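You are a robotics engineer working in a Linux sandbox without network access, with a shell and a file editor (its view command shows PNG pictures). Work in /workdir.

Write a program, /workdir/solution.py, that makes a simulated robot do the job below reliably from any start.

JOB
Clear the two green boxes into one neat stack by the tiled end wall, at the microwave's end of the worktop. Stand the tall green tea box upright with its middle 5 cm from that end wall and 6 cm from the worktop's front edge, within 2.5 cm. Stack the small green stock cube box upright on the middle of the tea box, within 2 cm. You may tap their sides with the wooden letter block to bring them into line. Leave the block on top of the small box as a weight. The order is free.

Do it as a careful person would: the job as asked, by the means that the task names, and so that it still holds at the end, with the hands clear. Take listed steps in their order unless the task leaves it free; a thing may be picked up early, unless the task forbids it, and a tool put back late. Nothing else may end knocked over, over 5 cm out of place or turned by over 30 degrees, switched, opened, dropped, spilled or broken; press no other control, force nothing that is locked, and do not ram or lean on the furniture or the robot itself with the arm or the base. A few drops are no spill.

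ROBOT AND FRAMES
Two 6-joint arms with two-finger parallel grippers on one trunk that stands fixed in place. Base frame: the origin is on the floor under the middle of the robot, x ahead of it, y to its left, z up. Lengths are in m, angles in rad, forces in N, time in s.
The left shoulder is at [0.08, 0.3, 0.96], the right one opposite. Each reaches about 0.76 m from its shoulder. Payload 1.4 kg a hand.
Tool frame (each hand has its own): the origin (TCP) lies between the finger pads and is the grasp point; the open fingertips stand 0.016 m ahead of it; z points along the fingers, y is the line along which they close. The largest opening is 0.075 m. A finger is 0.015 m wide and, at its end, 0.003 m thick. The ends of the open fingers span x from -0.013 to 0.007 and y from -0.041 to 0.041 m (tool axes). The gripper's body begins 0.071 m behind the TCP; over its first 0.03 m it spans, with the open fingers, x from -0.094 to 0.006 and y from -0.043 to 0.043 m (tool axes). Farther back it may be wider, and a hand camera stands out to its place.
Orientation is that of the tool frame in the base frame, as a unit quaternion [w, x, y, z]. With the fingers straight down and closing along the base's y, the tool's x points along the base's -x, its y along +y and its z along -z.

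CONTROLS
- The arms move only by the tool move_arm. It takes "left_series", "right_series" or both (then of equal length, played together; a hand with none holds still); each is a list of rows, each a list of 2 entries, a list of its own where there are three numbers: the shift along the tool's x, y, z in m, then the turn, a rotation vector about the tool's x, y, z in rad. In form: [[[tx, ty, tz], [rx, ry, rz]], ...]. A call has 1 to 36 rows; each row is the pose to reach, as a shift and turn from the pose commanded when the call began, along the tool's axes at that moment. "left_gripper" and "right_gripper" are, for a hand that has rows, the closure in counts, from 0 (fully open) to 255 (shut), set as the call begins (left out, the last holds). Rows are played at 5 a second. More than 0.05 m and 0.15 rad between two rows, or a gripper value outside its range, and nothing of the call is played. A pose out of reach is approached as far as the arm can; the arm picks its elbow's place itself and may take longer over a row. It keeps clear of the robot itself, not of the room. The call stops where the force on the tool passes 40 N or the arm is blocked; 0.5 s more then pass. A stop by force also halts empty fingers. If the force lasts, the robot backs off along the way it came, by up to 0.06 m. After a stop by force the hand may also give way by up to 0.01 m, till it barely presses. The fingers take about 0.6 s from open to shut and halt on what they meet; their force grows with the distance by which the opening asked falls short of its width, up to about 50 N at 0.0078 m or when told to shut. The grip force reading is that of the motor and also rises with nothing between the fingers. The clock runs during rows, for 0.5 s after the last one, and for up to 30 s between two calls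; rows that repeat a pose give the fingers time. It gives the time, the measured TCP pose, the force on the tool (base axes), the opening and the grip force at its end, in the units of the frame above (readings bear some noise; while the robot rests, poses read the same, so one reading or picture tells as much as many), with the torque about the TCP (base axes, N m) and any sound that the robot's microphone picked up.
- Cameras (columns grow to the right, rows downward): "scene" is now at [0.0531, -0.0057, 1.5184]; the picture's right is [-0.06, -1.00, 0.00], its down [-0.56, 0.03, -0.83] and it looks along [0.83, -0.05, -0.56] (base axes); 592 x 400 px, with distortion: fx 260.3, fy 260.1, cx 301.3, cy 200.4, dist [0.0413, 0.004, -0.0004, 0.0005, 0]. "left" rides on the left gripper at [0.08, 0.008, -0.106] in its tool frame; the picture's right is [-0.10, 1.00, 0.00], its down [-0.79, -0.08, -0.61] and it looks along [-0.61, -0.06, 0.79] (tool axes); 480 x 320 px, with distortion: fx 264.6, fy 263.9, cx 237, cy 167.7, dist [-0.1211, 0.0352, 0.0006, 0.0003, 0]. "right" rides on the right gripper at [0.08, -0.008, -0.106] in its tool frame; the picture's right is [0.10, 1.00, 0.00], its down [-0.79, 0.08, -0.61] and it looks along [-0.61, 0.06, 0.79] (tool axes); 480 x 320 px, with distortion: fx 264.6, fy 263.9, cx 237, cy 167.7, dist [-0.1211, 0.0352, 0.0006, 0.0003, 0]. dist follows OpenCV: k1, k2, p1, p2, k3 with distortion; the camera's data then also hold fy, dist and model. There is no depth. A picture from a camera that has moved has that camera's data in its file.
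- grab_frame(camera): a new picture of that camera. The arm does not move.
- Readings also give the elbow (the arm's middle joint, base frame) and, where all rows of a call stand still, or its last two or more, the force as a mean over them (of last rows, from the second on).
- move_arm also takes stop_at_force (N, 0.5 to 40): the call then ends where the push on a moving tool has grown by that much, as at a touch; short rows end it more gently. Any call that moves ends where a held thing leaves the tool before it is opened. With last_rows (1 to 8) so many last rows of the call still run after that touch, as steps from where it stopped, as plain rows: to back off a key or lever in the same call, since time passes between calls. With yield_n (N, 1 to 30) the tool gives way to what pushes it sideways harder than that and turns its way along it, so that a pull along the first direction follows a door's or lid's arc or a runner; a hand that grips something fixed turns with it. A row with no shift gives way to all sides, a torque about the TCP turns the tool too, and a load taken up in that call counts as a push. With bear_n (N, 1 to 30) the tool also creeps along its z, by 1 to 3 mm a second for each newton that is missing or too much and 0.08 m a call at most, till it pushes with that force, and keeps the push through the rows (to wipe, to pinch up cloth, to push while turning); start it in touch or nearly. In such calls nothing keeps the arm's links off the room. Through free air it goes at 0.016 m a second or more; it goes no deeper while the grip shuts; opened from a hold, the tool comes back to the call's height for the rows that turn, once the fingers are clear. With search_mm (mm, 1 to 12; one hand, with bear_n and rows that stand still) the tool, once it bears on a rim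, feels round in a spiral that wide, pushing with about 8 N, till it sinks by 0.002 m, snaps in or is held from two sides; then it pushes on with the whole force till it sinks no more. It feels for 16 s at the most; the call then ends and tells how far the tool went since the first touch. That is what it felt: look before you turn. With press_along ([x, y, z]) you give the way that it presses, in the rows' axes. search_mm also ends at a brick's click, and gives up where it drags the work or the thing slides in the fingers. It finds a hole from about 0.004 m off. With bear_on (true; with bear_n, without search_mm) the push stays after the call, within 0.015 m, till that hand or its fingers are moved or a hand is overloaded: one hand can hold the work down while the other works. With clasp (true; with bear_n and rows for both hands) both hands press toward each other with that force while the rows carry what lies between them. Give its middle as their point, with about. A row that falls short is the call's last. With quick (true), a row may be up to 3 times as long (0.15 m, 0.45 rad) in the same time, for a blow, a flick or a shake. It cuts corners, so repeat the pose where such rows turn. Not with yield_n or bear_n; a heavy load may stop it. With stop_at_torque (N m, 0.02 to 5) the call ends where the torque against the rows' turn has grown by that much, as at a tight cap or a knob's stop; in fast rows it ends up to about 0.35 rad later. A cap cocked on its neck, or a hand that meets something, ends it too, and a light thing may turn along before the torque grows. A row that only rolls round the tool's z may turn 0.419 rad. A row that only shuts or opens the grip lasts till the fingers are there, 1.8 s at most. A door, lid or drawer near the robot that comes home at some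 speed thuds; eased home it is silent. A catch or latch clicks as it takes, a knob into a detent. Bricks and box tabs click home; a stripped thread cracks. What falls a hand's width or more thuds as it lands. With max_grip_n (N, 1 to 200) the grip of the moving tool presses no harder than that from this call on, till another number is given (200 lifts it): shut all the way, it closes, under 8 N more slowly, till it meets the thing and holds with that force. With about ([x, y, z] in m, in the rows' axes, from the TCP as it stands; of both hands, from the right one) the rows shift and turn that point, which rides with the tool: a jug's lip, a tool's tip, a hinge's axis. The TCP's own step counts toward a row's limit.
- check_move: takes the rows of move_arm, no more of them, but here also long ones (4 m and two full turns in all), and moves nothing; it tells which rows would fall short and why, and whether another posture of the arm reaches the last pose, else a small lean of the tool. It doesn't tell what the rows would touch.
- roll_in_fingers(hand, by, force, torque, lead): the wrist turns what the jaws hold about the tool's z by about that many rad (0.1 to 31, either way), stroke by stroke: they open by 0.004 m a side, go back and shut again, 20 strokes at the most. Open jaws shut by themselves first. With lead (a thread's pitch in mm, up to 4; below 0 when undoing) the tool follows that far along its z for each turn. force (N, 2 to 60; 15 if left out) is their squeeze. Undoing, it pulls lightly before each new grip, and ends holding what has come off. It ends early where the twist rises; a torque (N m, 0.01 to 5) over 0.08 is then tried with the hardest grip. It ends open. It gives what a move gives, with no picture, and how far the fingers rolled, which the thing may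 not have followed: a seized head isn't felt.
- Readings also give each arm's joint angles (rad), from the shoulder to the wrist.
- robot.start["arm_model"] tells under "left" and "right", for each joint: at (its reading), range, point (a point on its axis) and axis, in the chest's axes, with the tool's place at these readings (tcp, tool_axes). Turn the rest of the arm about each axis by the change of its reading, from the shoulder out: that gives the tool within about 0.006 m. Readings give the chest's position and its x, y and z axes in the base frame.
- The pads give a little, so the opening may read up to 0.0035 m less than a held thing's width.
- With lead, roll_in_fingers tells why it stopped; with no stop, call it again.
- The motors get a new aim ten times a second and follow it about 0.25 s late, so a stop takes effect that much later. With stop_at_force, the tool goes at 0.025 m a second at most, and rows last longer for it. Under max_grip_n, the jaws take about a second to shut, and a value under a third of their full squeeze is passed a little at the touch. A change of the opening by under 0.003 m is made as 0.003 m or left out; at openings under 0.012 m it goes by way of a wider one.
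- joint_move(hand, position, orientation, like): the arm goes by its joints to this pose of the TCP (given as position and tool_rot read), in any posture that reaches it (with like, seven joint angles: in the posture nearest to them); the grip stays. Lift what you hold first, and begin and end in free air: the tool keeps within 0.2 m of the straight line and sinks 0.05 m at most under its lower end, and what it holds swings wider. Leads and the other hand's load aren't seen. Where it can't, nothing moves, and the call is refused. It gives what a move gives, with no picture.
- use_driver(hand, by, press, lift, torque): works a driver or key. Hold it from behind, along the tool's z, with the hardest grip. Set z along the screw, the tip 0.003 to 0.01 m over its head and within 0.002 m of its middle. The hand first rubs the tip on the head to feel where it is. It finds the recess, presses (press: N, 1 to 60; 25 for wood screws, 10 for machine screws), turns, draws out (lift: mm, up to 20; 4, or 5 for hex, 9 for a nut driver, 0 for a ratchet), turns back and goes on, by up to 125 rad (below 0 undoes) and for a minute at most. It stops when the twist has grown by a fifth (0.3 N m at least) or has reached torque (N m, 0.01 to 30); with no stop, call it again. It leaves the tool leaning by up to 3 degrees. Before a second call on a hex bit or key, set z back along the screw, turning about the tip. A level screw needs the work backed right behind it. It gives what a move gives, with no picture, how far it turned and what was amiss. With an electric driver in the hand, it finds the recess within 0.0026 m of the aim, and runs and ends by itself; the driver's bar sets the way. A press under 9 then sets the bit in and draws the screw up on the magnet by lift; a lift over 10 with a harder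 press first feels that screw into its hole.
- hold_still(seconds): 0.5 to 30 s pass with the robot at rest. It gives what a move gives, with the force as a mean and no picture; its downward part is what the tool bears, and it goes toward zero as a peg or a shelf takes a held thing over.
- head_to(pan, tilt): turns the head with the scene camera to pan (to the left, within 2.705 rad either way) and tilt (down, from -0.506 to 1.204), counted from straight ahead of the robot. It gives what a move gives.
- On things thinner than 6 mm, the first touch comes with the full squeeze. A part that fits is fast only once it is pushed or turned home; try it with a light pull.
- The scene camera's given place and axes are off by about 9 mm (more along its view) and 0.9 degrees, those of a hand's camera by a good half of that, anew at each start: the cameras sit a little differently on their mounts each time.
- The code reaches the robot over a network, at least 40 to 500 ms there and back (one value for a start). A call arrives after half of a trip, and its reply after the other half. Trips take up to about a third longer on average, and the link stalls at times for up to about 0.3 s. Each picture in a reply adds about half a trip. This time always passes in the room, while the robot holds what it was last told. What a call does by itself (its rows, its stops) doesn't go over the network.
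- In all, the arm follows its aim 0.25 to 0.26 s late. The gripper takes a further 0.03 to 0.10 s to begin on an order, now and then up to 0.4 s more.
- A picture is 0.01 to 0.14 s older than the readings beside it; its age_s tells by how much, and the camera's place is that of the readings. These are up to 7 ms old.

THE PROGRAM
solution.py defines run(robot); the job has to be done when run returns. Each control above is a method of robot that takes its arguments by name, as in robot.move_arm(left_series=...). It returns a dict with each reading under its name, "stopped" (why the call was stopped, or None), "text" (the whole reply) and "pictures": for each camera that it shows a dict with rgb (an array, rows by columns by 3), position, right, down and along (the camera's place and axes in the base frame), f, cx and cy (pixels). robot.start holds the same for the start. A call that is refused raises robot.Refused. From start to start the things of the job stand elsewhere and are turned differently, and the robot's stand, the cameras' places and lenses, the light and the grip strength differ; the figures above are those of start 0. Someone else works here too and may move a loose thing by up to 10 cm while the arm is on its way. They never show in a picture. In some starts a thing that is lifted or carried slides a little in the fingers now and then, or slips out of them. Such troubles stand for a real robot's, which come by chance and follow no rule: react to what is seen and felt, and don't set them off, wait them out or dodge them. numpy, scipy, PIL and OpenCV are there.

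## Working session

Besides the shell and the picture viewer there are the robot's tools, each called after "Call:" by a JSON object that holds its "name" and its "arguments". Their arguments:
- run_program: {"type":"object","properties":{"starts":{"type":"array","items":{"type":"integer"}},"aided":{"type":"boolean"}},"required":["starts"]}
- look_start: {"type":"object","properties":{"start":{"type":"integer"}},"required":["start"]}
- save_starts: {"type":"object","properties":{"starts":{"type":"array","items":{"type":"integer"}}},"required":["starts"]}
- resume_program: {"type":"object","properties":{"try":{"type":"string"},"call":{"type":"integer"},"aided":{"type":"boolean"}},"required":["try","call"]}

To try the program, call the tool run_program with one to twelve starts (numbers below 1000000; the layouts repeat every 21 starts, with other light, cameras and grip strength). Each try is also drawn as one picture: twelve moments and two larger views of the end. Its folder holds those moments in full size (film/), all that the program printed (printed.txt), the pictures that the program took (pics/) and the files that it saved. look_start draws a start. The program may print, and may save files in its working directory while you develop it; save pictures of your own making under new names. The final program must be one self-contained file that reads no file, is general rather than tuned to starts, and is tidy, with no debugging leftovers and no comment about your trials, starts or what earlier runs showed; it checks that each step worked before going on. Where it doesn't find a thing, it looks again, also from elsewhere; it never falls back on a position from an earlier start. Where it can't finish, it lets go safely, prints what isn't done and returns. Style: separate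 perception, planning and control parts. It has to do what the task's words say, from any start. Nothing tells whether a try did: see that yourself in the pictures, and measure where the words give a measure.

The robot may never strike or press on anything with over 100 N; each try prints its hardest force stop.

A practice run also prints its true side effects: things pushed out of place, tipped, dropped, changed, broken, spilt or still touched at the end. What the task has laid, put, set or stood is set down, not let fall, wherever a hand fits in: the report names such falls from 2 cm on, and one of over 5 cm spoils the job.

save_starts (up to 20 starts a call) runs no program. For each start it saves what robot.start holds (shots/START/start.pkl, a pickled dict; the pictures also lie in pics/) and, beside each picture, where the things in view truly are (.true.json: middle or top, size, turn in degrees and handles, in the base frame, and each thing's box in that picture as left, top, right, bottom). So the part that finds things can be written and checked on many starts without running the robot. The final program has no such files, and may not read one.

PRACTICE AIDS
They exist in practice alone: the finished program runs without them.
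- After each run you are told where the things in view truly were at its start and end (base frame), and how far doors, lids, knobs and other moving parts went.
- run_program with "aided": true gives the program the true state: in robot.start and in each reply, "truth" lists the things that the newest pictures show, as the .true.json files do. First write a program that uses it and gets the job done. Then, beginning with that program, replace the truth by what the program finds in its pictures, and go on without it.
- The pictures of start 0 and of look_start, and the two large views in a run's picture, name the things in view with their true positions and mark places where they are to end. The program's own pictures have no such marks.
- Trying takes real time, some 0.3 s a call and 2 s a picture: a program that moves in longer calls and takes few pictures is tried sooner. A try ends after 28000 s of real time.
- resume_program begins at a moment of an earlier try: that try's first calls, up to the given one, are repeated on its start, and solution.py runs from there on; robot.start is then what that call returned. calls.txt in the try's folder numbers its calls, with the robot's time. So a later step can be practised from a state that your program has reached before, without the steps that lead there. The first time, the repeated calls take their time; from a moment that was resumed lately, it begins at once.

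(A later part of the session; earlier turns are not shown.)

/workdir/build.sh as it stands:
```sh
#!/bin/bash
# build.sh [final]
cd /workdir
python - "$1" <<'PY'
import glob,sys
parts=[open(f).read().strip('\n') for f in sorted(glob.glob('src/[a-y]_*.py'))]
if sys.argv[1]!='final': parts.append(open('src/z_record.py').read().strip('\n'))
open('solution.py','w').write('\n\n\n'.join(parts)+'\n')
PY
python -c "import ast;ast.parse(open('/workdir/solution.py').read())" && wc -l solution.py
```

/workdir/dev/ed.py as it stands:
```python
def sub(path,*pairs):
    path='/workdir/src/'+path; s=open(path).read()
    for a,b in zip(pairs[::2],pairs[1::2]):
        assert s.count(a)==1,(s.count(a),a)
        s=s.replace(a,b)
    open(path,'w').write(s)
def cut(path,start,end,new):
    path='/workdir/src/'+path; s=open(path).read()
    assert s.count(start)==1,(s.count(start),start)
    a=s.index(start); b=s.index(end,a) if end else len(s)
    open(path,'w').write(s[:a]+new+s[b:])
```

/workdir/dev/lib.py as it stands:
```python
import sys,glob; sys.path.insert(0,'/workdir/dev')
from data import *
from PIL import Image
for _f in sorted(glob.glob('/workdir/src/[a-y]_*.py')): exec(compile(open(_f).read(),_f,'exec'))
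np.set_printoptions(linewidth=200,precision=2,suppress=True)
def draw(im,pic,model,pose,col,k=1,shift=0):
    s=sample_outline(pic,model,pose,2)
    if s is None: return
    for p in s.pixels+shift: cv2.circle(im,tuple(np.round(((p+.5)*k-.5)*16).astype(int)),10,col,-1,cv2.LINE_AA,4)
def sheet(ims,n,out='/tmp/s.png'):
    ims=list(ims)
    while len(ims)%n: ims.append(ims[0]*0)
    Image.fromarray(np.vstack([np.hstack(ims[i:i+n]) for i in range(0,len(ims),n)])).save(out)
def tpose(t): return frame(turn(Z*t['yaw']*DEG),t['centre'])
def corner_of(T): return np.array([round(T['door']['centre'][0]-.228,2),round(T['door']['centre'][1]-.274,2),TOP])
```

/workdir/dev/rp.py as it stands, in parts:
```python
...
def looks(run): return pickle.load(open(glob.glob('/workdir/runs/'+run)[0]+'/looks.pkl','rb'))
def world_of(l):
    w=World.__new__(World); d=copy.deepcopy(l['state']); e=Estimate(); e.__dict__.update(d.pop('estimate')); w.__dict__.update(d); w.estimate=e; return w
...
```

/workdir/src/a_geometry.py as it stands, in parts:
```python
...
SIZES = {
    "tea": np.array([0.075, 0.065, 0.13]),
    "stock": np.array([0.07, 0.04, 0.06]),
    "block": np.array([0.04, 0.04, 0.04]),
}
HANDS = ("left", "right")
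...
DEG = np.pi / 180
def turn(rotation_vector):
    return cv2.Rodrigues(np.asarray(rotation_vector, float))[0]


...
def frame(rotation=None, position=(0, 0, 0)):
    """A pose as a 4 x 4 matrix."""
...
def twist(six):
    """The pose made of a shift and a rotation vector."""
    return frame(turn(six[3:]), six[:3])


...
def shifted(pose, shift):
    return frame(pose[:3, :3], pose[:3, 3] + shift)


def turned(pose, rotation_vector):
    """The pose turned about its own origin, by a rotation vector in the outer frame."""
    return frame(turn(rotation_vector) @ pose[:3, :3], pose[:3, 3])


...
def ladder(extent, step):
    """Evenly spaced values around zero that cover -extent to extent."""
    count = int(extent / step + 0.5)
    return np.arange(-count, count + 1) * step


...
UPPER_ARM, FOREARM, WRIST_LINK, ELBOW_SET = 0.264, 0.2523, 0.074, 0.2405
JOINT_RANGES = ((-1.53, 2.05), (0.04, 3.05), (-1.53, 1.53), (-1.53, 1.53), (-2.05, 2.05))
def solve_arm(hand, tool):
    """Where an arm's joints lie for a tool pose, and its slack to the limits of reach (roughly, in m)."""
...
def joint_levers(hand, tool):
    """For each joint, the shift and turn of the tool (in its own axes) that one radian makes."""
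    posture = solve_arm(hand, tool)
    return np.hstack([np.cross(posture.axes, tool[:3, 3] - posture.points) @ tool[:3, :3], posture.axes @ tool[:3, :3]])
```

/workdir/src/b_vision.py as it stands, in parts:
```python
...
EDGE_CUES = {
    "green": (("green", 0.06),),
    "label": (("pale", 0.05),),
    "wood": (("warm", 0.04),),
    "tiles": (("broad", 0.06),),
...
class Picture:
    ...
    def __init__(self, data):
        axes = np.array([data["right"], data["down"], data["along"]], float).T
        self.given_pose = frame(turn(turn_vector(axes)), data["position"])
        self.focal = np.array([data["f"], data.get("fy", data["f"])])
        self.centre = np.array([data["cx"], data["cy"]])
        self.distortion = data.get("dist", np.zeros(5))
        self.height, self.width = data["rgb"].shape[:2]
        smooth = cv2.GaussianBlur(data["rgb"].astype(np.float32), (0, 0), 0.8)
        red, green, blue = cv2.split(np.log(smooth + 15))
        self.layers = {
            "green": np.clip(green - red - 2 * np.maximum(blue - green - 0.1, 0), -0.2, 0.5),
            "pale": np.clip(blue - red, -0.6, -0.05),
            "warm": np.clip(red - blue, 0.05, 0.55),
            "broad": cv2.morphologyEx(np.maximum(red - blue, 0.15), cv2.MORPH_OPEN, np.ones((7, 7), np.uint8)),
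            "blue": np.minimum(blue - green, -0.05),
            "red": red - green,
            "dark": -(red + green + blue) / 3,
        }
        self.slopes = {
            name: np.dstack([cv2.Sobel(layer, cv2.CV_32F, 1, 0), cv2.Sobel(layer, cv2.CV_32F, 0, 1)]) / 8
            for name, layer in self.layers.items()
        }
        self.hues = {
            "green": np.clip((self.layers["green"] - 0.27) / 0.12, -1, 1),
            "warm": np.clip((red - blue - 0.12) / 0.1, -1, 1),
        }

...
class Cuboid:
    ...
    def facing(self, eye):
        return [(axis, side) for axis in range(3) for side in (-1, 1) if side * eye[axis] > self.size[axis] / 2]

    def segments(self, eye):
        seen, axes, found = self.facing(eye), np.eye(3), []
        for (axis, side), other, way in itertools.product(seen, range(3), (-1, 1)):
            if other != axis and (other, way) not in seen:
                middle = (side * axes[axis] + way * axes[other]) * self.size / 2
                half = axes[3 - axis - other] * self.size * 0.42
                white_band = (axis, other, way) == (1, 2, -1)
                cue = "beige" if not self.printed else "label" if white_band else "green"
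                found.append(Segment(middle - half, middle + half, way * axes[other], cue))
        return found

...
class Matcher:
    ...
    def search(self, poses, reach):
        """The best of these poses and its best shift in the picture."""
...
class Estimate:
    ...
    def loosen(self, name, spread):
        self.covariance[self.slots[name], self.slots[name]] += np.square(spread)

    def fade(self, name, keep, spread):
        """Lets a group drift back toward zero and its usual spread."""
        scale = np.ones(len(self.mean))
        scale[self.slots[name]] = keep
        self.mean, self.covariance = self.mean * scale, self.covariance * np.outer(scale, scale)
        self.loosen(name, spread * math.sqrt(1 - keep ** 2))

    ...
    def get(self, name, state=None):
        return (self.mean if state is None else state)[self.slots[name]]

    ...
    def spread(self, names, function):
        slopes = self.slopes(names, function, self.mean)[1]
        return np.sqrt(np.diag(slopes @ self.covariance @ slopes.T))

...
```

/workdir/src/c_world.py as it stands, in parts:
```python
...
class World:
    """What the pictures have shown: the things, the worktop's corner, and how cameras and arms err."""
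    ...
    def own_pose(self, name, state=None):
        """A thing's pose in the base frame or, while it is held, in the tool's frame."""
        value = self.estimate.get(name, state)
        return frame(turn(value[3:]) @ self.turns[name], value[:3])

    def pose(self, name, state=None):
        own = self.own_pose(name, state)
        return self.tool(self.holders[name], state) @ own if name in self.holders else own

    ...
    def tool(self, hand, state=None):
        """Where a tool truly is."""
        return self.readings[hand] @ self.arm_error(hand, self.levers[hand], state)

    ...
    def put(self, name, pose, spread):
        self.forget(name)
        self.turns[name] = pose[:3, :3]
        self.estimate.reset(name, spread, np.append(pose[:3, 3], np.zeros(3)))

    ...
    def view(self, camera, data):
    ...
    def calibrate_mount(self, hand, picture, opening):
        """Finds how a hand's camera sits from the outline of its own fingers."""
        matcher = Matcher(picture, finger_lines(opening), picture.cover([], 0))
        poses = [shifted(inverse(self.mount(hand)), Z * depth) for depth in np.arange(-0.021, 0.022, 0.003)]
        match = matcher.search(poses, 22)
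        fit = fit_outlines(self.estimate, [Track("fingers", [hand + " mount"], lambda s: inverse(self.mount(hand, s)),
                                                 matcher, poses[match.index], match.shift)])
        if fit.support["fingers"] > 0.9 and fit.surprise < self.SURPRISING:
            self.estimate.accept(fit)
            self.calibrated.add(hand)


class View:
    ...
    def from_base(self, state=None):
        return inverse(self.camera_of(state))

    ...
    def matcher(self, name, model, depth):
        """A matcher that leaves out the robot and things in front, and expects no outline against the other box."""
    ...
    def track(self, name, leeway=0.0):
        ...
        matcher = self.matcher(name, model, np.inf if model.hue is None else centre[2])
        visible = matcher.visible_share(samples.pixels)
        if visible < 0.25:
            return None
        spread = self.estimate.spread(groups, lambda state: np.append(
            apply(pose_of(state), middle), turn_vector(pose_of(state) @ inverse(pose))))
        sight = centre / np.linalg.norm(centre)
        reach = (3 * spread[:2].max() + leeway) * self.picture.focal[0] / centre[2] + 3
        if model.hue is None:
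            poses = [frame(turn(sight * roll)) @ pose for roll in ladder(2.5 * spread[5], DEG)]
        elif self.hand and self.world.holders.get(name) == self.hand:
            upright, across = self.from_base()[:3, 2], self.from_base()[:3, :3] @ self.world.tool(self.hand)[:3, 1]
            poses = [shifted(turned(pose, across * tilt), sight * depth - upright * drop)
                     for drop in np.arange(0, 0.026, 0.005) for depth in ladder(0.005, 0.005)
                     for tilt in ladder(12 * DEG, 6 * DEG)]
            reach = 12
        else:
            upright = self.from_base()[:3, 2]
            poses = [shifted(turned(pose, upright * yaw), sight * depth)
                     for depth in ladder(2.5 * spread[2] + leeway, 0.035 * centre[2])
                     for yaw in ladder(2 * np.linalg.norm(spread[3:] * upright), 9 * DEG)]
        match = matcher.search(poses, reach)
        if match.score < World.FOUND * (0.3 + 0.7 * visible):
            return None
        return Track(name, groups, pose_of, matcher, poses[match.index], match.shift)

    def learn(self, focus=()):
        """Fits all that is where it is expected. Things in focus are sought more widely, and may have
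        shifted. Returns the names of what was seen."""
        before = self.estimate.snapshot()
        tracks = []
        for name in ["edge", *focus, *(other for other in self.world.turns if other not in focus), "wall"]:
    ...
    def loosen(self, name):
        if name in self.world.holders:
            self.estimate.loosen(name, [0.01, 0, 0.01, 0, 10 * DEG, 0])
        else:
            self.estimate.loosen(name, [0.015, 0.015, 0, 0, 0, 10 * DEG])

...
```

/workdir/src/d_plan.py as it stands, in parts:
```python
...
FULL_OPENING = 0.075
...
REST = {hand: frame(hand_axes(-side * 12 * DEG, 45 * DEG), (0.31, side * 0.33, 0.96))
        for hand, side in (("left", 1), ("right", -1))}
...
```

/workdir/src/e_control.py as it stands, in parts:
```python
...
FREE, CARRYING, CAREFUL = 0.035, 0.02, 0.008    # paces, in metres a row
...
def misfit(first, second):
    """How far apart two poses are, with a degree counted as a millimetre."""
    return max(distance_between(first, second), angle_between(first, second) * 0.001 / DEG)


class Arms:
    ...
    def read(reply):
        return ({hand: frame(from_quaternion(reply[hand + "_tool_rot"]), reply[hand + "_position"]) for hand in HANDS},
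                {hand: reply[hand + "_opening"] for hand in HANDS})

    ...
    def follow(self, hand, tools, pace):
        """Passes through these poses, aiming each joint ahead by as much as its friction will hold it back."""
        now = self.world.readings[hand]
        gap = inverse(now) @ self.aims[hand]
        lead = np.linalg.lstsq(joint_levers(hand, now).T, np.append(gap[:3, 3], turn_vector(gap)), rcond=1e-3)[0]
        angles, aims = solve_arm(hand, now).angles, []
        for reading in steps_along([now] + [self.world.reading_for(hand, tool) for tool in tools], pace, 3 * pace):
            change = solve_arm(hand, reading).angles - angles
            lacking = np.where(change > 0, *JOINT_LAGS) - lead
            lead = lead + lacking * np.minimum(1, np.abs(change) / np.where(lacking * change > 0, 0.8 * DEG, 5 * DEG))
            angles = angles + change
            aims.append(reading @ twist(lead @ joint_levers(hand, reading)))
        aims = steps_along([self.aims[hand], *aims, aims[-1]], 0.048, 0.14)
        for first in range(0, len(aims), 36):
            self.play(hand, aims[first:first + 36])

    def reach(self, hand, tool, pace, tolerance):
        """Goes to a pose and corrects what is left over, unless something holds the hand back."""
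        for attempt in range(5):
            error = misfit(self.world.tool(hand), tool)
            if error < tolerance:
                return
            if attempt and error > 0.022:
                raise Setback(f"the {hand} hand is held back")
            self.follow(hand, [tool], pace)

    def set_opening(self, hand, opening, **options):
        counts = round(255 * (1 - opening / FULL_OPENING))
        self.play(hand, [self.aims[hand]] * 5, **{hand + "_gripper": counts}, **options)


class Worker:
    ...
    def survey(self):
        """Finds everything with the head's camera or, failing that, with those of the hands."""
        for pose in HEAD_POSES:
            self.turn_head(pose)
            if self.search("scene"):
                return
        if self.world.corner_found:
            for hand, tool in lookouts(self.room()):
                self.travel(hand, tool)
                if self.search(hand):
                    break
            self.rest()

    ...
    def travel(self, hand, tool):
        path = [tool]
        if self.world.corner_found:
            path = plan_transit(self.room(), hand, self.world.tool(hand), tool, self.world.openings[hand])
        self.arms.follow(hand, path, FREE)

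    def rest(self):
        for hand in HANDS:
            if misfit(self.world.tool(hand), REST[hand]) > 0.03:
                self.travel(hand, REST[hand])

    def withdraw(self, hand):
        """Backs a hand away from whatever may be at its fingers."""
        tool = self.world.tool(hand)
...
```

```bash
cd /workdir; cat > dev/t_slides.py <<'E'
import re,glob,sys,numpy as np
for d in sorted(glob.glob('/workdir/runs/'+sys.argv[1])):
    prev=None; sd=False
    for l in open(d+'/trace.txt'):
        if 'set_down' in l or 'abandon' in l: sd=True
        if 'TRANSFER' in l: prev=None; sd=False
        if 'look#' in l and prev is not None: prev=(prev[0],prev[1],prev[2],True)
        m=re.search(r'^ *(\d+).*move (\w) \[(.*?)\] err \[(.*?)\].* (tea|stock|block) \[(.*?)\] y(\S+) t(\d+)',l)
        if m and not sd:
            f=lambda s:np.array(s.split(),float); tool=f(m[3])+f(m[4]); own=f(m[6])-tool
            if prev is not None and (abs(own[2]-prev[0][2])>=4 or abs(int(m[8])-prev[1])>=4):
                print(d[-11:],m[1],m[5],'d own',own-prev[0],'tilt',prev[1],'->',m[8],'moved %.0f'%np.linalg.norm(tool-prev[2]),'z',m[6].split()[2],'after look' if prev[3] else '')
            prev=(own,int(m[8]),tool,False)
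E
python dev/t_slides.py '0[01][019]_*'
```

```text
/009_start1 91 tea d own [-5.  5. -4.] tilt 1 -> 2 moved 526 z 991 after look
/009_start1 140 stock d own [  1.   0. -10.] tilt 1 -> 2 moved 141 z 1086 after look
/009_start1 143 stock d own [ 2.  5. -3.] tilt 0 -> 5 moved 99 z 1080 after look
/009_start1 145 stock d own [ 0. -5. -1.] tilt 6 -> 2 moved 45 z 1091 
/010_start0 65 block d own [-2.  1. -4.] tilt 0 -> 5 moved 91 z 959 
/010_start0 131 tea d own [-4.  3. -5.] tilt 4 -> 5 moved 6 z 1002 after look
/010_start2 191 block d own [  3.   6. -17.] tilt 0 -> 5 moved 249 z 933 after look
/011_start1 29 stock d own [-3. -1. -1.] tilt 0 -> 10 moved 4 z 948 after look
/011_start1 318 tea d own [-1.  3. -6.] tilt 0 -> 1 moved 36 z 981 
/011_start1 438 stock d own [-1.  1. -4.] tilt 1 -> 1 moved 141 z 1087 
/011_start1 591 block d own [ 2. -2. -2.] tilt 2 -> 12 moved 5 z 1153 after look
011_start12 34 stock d own [-1.  1. -2.] tilt 3 -> 13 moved 3 z 948 after look
011_start17 54 block d own [ 2. -4. -2.] tilt 2 -> 11 moved 3 z 944 after look
/011_start2 83 tea d own [ 0. -1. -5.] tilt 1 -> 1 moved 58 z 999 
/011_start2 85 tea d own [-5.  3. -5.] tilt 1 -> 1 moved 519 z 984 after look
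/011_start2 151 block d own [ 0. -2. -5.] tilt 1 -> 8 moved 90 z 940 after look
/011_start5 24 stock d own [-12.   0. -19.] tilt 1 -> 8 moved 11 z 945 after look
/011_start5 25 stock d own [ 5.  2. 18.] tilt 8 -> 8 moved 19 z 945 
/011_start6 119 tea d own [ 5. 10. -5.] tilt 1 -> 1 moved 59 z 993 
/011_start6 168 tea d own [  2.  -2. -26.] tilt 1 -> 0 moved 16 z 975 after look
/011_start6 172 tea d own [ 5. -4.  5.] tilt 0 -> 1 moved 3 z 977 after look
/011_start6 240 stock d own [0. 0. 1.] tilt 0 -> 4 moved 136 z 1103 after look
```

```bash
cd /workdir/dev; cat > t_held.py <<'E'
from rp import *
import sys
rows=[]
for d in sorted(glob.glob('/workdir/runs/'+sys.argv[1])):
    L=looks(d.split('/')[-1]); first=None
    for i,l in enumerate(L):
        H=l['state']['holders']
        if not H: first=None; continue
        (n,h),=H.items()
        if l['cam']!=h or n not in l['fresh']: continue
        w=world_of(l)
        if first is None: first=w.own_pose(n)
        w.put(n,first,[0.002, 0.001, 0.002] + [1.5 * DEG] * 3); w.holders[n]=h
        def err():
            p=w.pose(n); return (p[2,3]-l['T'][n]['centre'][2])*1e3, math.degrees(math.acos(np.abs(p[2,:3]).max()))-min(l['T'][n]['tilt']%90,90-l['T'][n]['tilt']%90)
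        e0=err(); v=w.view(h,l['data']); ok=n in v.learn([n]); e1=err()
        rows.append((n,ok,*e0,*e1))
        if not ok or abs(e1[0])>4 or abs(e1[1])>3.5 or abs(e0[0])>7: print(d[-11:],i,n,ok,'z %.0f->%.0f tilt %.0f->%.0f'%(e0[0],e1[0],e0[1],e1[1]))
for n in SIZES:
    r=np.array([x[1:] for x in rows if x[0]==n],float); print(n,len(r),'seen',r[:,0].mean(),'rms',np.sqrt((r[:,1:]**2).mean(0)),'mean',r[:,1:].mean(0))
E
time python t_held.py '01[01]_*'
```

```text
/010_start0 35 tea True z -1->-7 tilt -0->-4
/010_start0 36 tea True z -4->-10 tilt -0->-2
/010_start0 37 tea True z -3->-10 tilt -0->-4
/010_start0 39 tea True z 1->-5 tilt -0->-4
/010_start2 25 tea True z 1->-7 tilt 0->2
/010_start2 26 tea True z 0->-8 tilt -1->1
/010_start2 30 tea True z -2->-11 tilt 1->2
/010_start2 63 block True z 18->-3 tilt -4->3
/010_start2 64 block True z 19->-3 tilt -4->4
/010_start4 25 tea True z 1->-12 tilt 0->0
/010_start4 26 tea True z 2->-14 tilt -0->1
/010_start4 50 stock True z 1->-6 tilt -0->0
/010_start5 13 stock True z 0->3 tilt 0->5
/011_start1 10 stock True z 1->6 tilt 0->6
/011_start1 61 tea True z 1->-8 tilt -1->1
/011_start1 71 tea True z 4->-12 tilt -0->0
/011_start1 82 tea True z -1->-12 tilt -0->-1
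/011_start1 84 tea True z -2->-12 tilt -0->-1
/011_start1 120 stock True z -0->-5 tilt 0->0
011_start12 11 stock True z 1->6 tilt -1->2
011_start12 55 stock False z -0->-0 tilt -0->-0
011_start12 56 stock True z 1->-6 tilt -0->0
/011_start2 25 tea True z 1->-9 tilt -0->1
/011_start2 26 tea True z 8->-11 tilt -0->-0
/011_start2 27 tea True z 12->12 tilt 1->1
/011_start2 28 tea True z 12->12 tilt -1->-1
/011_start2 30 tea True z 11->-15 tilt 1->2
/011_start2 41 stock True z 1->-5 tilt 1->0
/011_start2 52 block True z 4->-1 tilt -7->-8
/011_start5 10 stock True z -2->2 tilt -0->5
/011_start5 56 tea True z 1->-15 tilt -0->1
/011_start5 63 tea True z -0->-14 tilt -0->0
/011_start5 70 tea True z 1->-13 tilt -0->-0
/011_start5 71 tea True z -0->-11 tilt 1->2
/011_start6 26 tea True z 1->-13 tilt -0->-1
/011_start6 38 tea True z 2->-11 tilt -0->1
/011_start6 39 tea True z 7->2 tilt -1->-1
/011_start6 47 tea True z 1->-12 tilt 0->2
/011_start6 55 tea True z 1->-9 tilt 0->1
/011_start6 56 tea True z 25->0 tilt 1->1
/011_start6 58 tea True z 20->-5 tilt 1->0
tea 43 seen 1.0 rms [6.22 0.5  8.89 1.37] mean [ 2.38 -0.07 -5.63  0.04]
stock 65 seen 0.9846153846153847 rms [1.74 0.5  2.02 1.43] mean [ 1.07 -0.12  0.37  0.33]
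block 63 seen 1.0 rms [3.58 1.53 1.38 1.52] mean [ 1.12 -0.63  0.05 -0.27]
real	0m30.087s
user	0m29.922s
sys	0m0.229s
```

```bash
cd /workdir/dev; python - <<'E'
from ed import *
sub('b_vision.py',
'''    "green": (("green", 0.06),),
''','''    "green": (("green", 0.06),),
    "solid": (("solid", 0.06),),
''',
'''        self.layers = {
            "green": np.clip(green - red - 2 * np.maximum(blue - green - 0.1, 0), -0.2, 0.5),
''','''        greenness = np.clip(green - red - 2 * np.maximum(blue - green - 0.1, 0), -0.2, 0.5)
        self.layers = {
            "green": greenness,
            "solid": cv2.morphologyEx(greenness, cv2.MORPH_CLOSE, np.ones((17, 17), np.uint8)),
''',
'''        seen, axes, found = self.facing(eye), np.eye(3), []
''','''        seen, axes, found = self.facing(eye), np.eye(3), []
        green = "solid" if np.linalg.norm(eye) < 0.2 else "green"     # from near by, lettering would pass for edges
''','"label" if white_band else "green"','"label" if white_band else green')
cut('c_world.py','''        if model.hue is None:
            poses = [frame(turn(sight * roll))''','''        if match.score < World.FOUND * (0.3''','''        upright = self.from_base()[:3, 2]
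        if model.hue is None:
            poses = [frame(turn(sight * roll)) @ pose for roll in ladder(2.5 * spread[5], DEG)]
        elif self.hand and self.world.holders.get(name) == self.hand:
            poses, reach = [shifted(pose, sight * depth) for depth in ladder(0.004, 0.004)], 7
            sunk = [shifted(held, -upright * drop) for held in poses for drop in np.arange(0.004, 0.034, 0.003)]
            if matcher.search(sunk, reach).score > matcher.search(poses, reach).score + 0.03:
                poses = sunk
        else:
            poses = [shifted(turned(pose, upright * yaw), sight * depth)
                     for depth in ladder(2.5 * spread[2] + leeway, 0.035 * centre[2])
                     for yaw in ladder(2 * np.linalg.norm(spread[3:] * upright), 9 * DEG)]
        match = matcher.search(poses, reach)
''')
sub('c_world.py','''            self.estimate.loosen(name, [0.01, 0, 0.01, 0, 10 * DEG, 0])
''','''            down = -self.world.tool(self.world.holders[name])[2, :3]
            self.estimate.loosen(name, [0.002, 0, 0.002, 0, 3 * DEG, 0])
            self.estimate.loosen_along(name, np.append(0.012 * down, np.zeros(3)))
''','fit.support["fingers"] > 0.9','fit.support["fingers"] > 0.72')
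sub('b_vision.py','''    def fade(self''','''    def loosen_along(self, name, step):
        self.covariance[np.ix_(self.slots[name], self.slots[name])] += np.outer(step, step)

    def fade(self''')
E
time python t_held.py '01[01]_*'
```

```text
/010_start2 63 block True z 18->-1 tilt -4->-3
/010_start2 64 block True z 19->-1 tilt -4->-4
/011_start2 26 tea True z 8->4 tilt -0->-1
/011_start2 27 tea True z 12->3 tilt 1->0
/011_start2 28 tea True z 12->2 tilt -1->0
/011_start2 30 tea True z 11->1 tilt 1->0
/011_start2 52 block True z 4->-0 tilt -7->-8
/011_start6 39 tea True z 7->2 tilt -1->-1
/011_start6 56 tea True z 25->0 tilt 1->1
/011_start6 58 tea True z 20->-5 tilt 1->0
tea 43 seen 1.0 rms [6.22 0.5  1.95 0.46] mean [ 2.38 -0.07  0.44 -0.05]
stock 65 seen 1.0 rms [1.74 0.5  1.04 0.5 ] mean [ 1.07 -0.12  0.45 -0.11]
block 63 seen 1.0 rms [3.58 1.53 1.1  1.51] mean [ 1.12 -0.63  0.08 -0.58]
real	0m20.268s
user	0m19.987s
sys	0m0.196s
```

```bash
cd /workdir; awk '($1>=430 && $1<=512)' runs/011_start1/trace.txt | grep -v "survey\|grip" | awk '/\*|stock \[|SETB|TRANS|abandon|set_down|withdraw/' | cut -c1-175
```

```text
430 506.9     move r [594 -346 954] err [-4 2 -11] [0 1 0] lead [5 -3 6] F [-4 0 -3] stock [597 -349 945] y167 t1
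431 508.0     move r [594 -346 954] err [-4 2 -9] [1 1 0] lead [6 -3 10] F [-4 1 -2] stock [597 -349 947] y167 t1
432 508.0   look#95 right ['stock'] -> block,stock,tea | cor[0 5] te[1 2 0] 1 st*[2 2 -1] 0 bl[1 5 0] 1
433 509.4     move r [594 -346 954] err [-5 2 -8] [1 1 1] lead [7 -2 10] F [-4 0 -3] stock [597 -349 947] y167 t1
434 510.4     move r [594 -346 954] err [-4 2 -6] [1 1 1] lead [6 -2 7] F [-5 1 -1] stock [598 -350 950] y167 t1
435 511.4     move r [594 -346 954] err [-4 2 -6] [1 1 1] lead [7 -2 7] F [-5 0 -2] stock [598 -350 950] y167 t1
436 512.5     move r [594 -346 954] err [-3 2 -6] [0 1 1] lead [6 -2 7] F [-6 0 -2] stock [599 -350 949] y167 t1
437 513.5     move r [594 -346 954] err [-2 2 -5] [0 0 1] lead [6 -2 7] F [-5 -0 -2] stock [600 -350 950] y167 t1
438 516.0     move r [594 -346 1099] err [-7 1 -9] [0 -1 0] lead [8 -1 8] F [2 1 -0] stock [594 -350 1087] y167 t1
439 517.0     move r [594 -346 1099] err [-6 2 -12] [0 -0 0] lead [9 -1 6] F [-5 -0 -2] stock [595 -350 1085] y167 t1
440 518.1     move r [594 -346 1099] err [-5 1 -15] [0 0 -0] lead [8 -1 6] F [-3 -1 -3] stock [596 -351 1082] y167 t1
441 519.1     move r [594 -346 1099] err [-5 0 -18] [0 0 0] lead [9 -1 5] F [-5 0 -4] stock [597 -351 1079] y167 t1
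442 520.1     move r [594 -346 1099] err [-4 0 -21] [0 1 -0] lead [8 -1 6] F [-8 -0 -6] stock [598 -351 1076] y167 t2
443 520.1   look#96 right ['stock'] -> block,stock,tea | cor[-0 5] te[1 2 0] 1 st*[-1 4 2] -0 bl[1 5 0] 1
444 521.7     move r [595 -347 1103] err [-9 1 -8] [-0 -1 -0] lead [10 -2 6] F [-10 1 -8] stock [595 -351 1091] y167 t3
445 522.7     move r [595 -347 1103] err [-9 1 -8] [-0 -1 -0] lead [9 -3 6] F [-11 1 -8] stock [595 -351 1091] y167 t3
446 523.7     move r [595 -347 1103] err [-9 0 -7] [-0 -1 -0] lead [9 -3 5] F [-2 1 -2] stock [595 -351 1092] y167 t3
447 524.8     move r [595 -347 1103] err [-8 -0 -8] [-0 -1 0] lead [9 -2 6] F [-6 1 -5] stock [596 -352 1091] y167 t3
448 525.8     move r [595 -347 1103] err [-8 1 -8] [0 -1 -0] lead [9 -1 6] F [-12 0 -8] stock [595 -352 1092] y167 t3
449 528.0     move r [575 -472 1103] err [-8 20 -18] [3 1 2] lead [7 -23 10] F [-5 6 -5] stock [576 -455 1081] y170 t6
449 528.0 SETBACK the right hand is held back | te[579 -488 981] y169 t15 st[576 -455 1081] y170 t6 bl[683 -170 930] y89 t0
449 528.0  abandon
451 533.2     move r [595 -347 1103] err [-8 3 -12] [1 0 1] lead [8 0 7] F [-7 -1 -5] stock [595 -351 1088] y168 t4
451 533.2  set_down
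452 538.1     move r [587 -344 939] err [3 2 7] [0 -3 0] lead [-3 1 -13] F [-1 -0 4] stock [598 -348 940] y168 t1
453 539.5     move r [587 -344 939] err [6 1 7] [-0 -3 0] lead [-5 -1 -15] F [-5 1 2] stock [601 -349 940] y168 t1
457 545.2  withdraw
459 547.7 TRANSFER stock right az-11 p50 to [583 -471 1070] m6 | te[583 -470 975] y168 t0 st[601 -349 940] y168 t0 bl[683 -170 930] y89 t0
478 572.4     move r [594 -345 966] err [-4 1 -12] [0 0 0] lead [7 -1 23] F [1 -0 -4] stock [597 -348 942] y168 t1
479 573.4     move r [594 -345 966] err [-5 1 -10] [0 0 0] lead [7 -1 22] F [-0 -0 -2] stock [597 -348 945] y168 t1
480 574.5     move r [594 -345 966] err [-5 0 -8] [0 1 0] lead [6 -1 16] F [-1 0 -3] stock [597 -348 947] y168 t1
481 575.5     move r [594 -345 966] err [-4 1 -8] [0 1 0] lead [7 -0 16] F [-2 0 -3] stock [597 -348 947] y168 t1
482 576.5     move r [594 -345 966] err [-3 2 -5] [0 1 0] lead [6 -1 13] F [-2 -1 -3] stock [598 -348 950] y167 t1
483 576.5   look#103 right ['stock'] -> block,stock,tea | cor[-0 6] te[0 -1 0] 1 st*[-1 1 1] 1 bl[2 5 0] 1
484 577.9     move r [593 -345 966] err [-3 -1 -3] [-0 0 -0] lead [6 -0 10] F [-4 0 -3] stock [599 -349 953] y168 t0
485 577.9   look#104 right ['stock'] -> block,stock,tea | cor[-0 6] te[0 -1 0] 1 st*[-0 1 1] 1 bl[2 5 0] 1
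486 581.6 SETBACK stopped in row 9 (right hand): the held thing left the tool; the commanded pose is now the measured one | te[583 -470 975] y168 t0 st[608 -350 940] y171 t0 b
486 581.6  abandon
487 583.2  withdraw
490 588.9 TRANSFER stock right az-10 p50 to [583 -470 1070] m6 | te[583 -470 975] y168 t0 st[608 -350 940] y171 t0 bl[683 -170 930] y89 t0
504 608.1     move r [598 -345 968] err [-3 1 -8] [1 2 0] lead [5 2 17] F [-3 -1 -4] stock [604 -350 947] y169 t2
505 609.1     move r [598 -345 968] err [-0 3 -3] [1 1 1] lead [4 2 18] F [-1 -0 -4] stock [607 -347 952] y169 t1
506 609.1   look#110 right ['stock'] -> block,stock,tea | cor[-1 6] te[0 0 -0] 1 st*[-1 2 -0] 1 bl[1 5 0] 1
507 609.1   look#111 right ['stock'] -> block,stock,tea | cor[-1 6] te[0 0 -0] 1 st*[-1 2 -0] 0 bl[1 5 0] 1
508 613.5 SETBACK stopped in row 9 (right hand): the held thing left the tool; the commanded pose is now the measured one | te[583 -470 975] y168 t0 st[610 -344 940] y166 t0 b
508 613.5  abandon
509 615.1  withdraw
512 620.9 TRANSFER stock right az-14 p50 to [583 -469 1070] m6 | te[583 -470 975] y168 t0 st[610 -344 940] y166 t0 bl[683 -170 930] y89 t0
```

```bash
cd /workdir/dev; python - <<'E'
from ed import *
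open('/workdir/src/a_geometry.py','a').write('''

def within_reach(hand, tool):
    """The pose, drawn in as far as keeps the arm off its limits."""
    joints = solve_arm(hand, tool).points
    span = joints[3] - joints[1]
    tool = shifted(tool, span * min(0.0, (UPPER_ARM + FOREARM - 0.0025) / np.linalg.norm(span) - 1))
    angles = solve_arm(hand, tool).angles[1:]
    allowed = np.clip(angles, *np.transpose(JOINT_RANGES) + [[DEG], [-DEG]])
    return tool @ twist((allowed - angles) @ joint_levers(hand, tool)[1:])
''')
s=open('/workdir/src/a_geometry.py').read().replace('\n\n\n\ndef within','\n\n\ndef within'); open('/workdir/src/a_geometry.py','w').write(s)
sub('e_control.py','aims.append(reading @ twist(lead @ joint_levers(hand, reading)))','aims.append(within_reach(hand, reading @ twist(lead @ joint_levers(hand, reading))))',
'''    def reach(self''','''    def glide(self, hand, tools):
        """A long move through free air. If it ends far off, the robot has changed the aim, which is reckoned anew."""
        self.follow(hand, tools, FREE)
        if misfit(self.world.tool(hand), tools[-1]) > 0.009:
            self.aims[hand] = self.world.readings[hand]

    def reach(self''',
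'self.arms.follow(hand, path, FREE)','self.arms.glide(hand, path)')
E
cat > /tmp/t.py <<'E'
import sys,re,glob,numpy as np
E=[]
for d in sorted(glob.glob('/workdir/runs/011_*')):
    e=[]
    for l in open(d+'/trace.txt'):
        m=re.search(r'move (\w) \[(310 -?330 960)\] err \[(.*?)\] \[(.*?)\]',l)
        if m: e.append('%.0f'%np.linalg.norm(np.array(m[3].split(),float)))
    print(d[-8:],' '.join(e))
E
python /tmp/t.py
```

```text
1_start1 4 3 10 11 14 15 9 13 12 12 6 9 12 4 4 5 3 8
_start12 3 4 4 6 5 4 4 3 3
_start17 1 2 1 2 3 3
1_start2 3 4 3 4 3 2 4 2
1_start5 4 2 3 26 2 3 2 5 4 4 1 5 2 2 7 27 27 27 27 27 27 27 26 28 27 27 29 26 28 28 25 29
1_start6 4 1 1 4 4 4 2 3 2 18 7 8 5 5 4
```

```bash
cd /workdir/dev; python - <<'E'
from ed import *
sub('e_control.py','''        """Finds everything with the head's camera or, failing that, with those of the hands."""
''','''        """Finds everything with the head's camera or, failing that, with those of the hands."""
        for hand in sorted(set(HANDS) - self.world.calibrated):
            self.view(hand)
''','''                self.travel(hand, REST[hand])
''','''                self.travel(hand, REST[hand])
            if self.world.openings[hand] < 0.02:
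                self.arms.set_opening(hand, FULL_OPENING)
''')
E
cd ..; ./build.sh
```

```text
1746 solution.py
```

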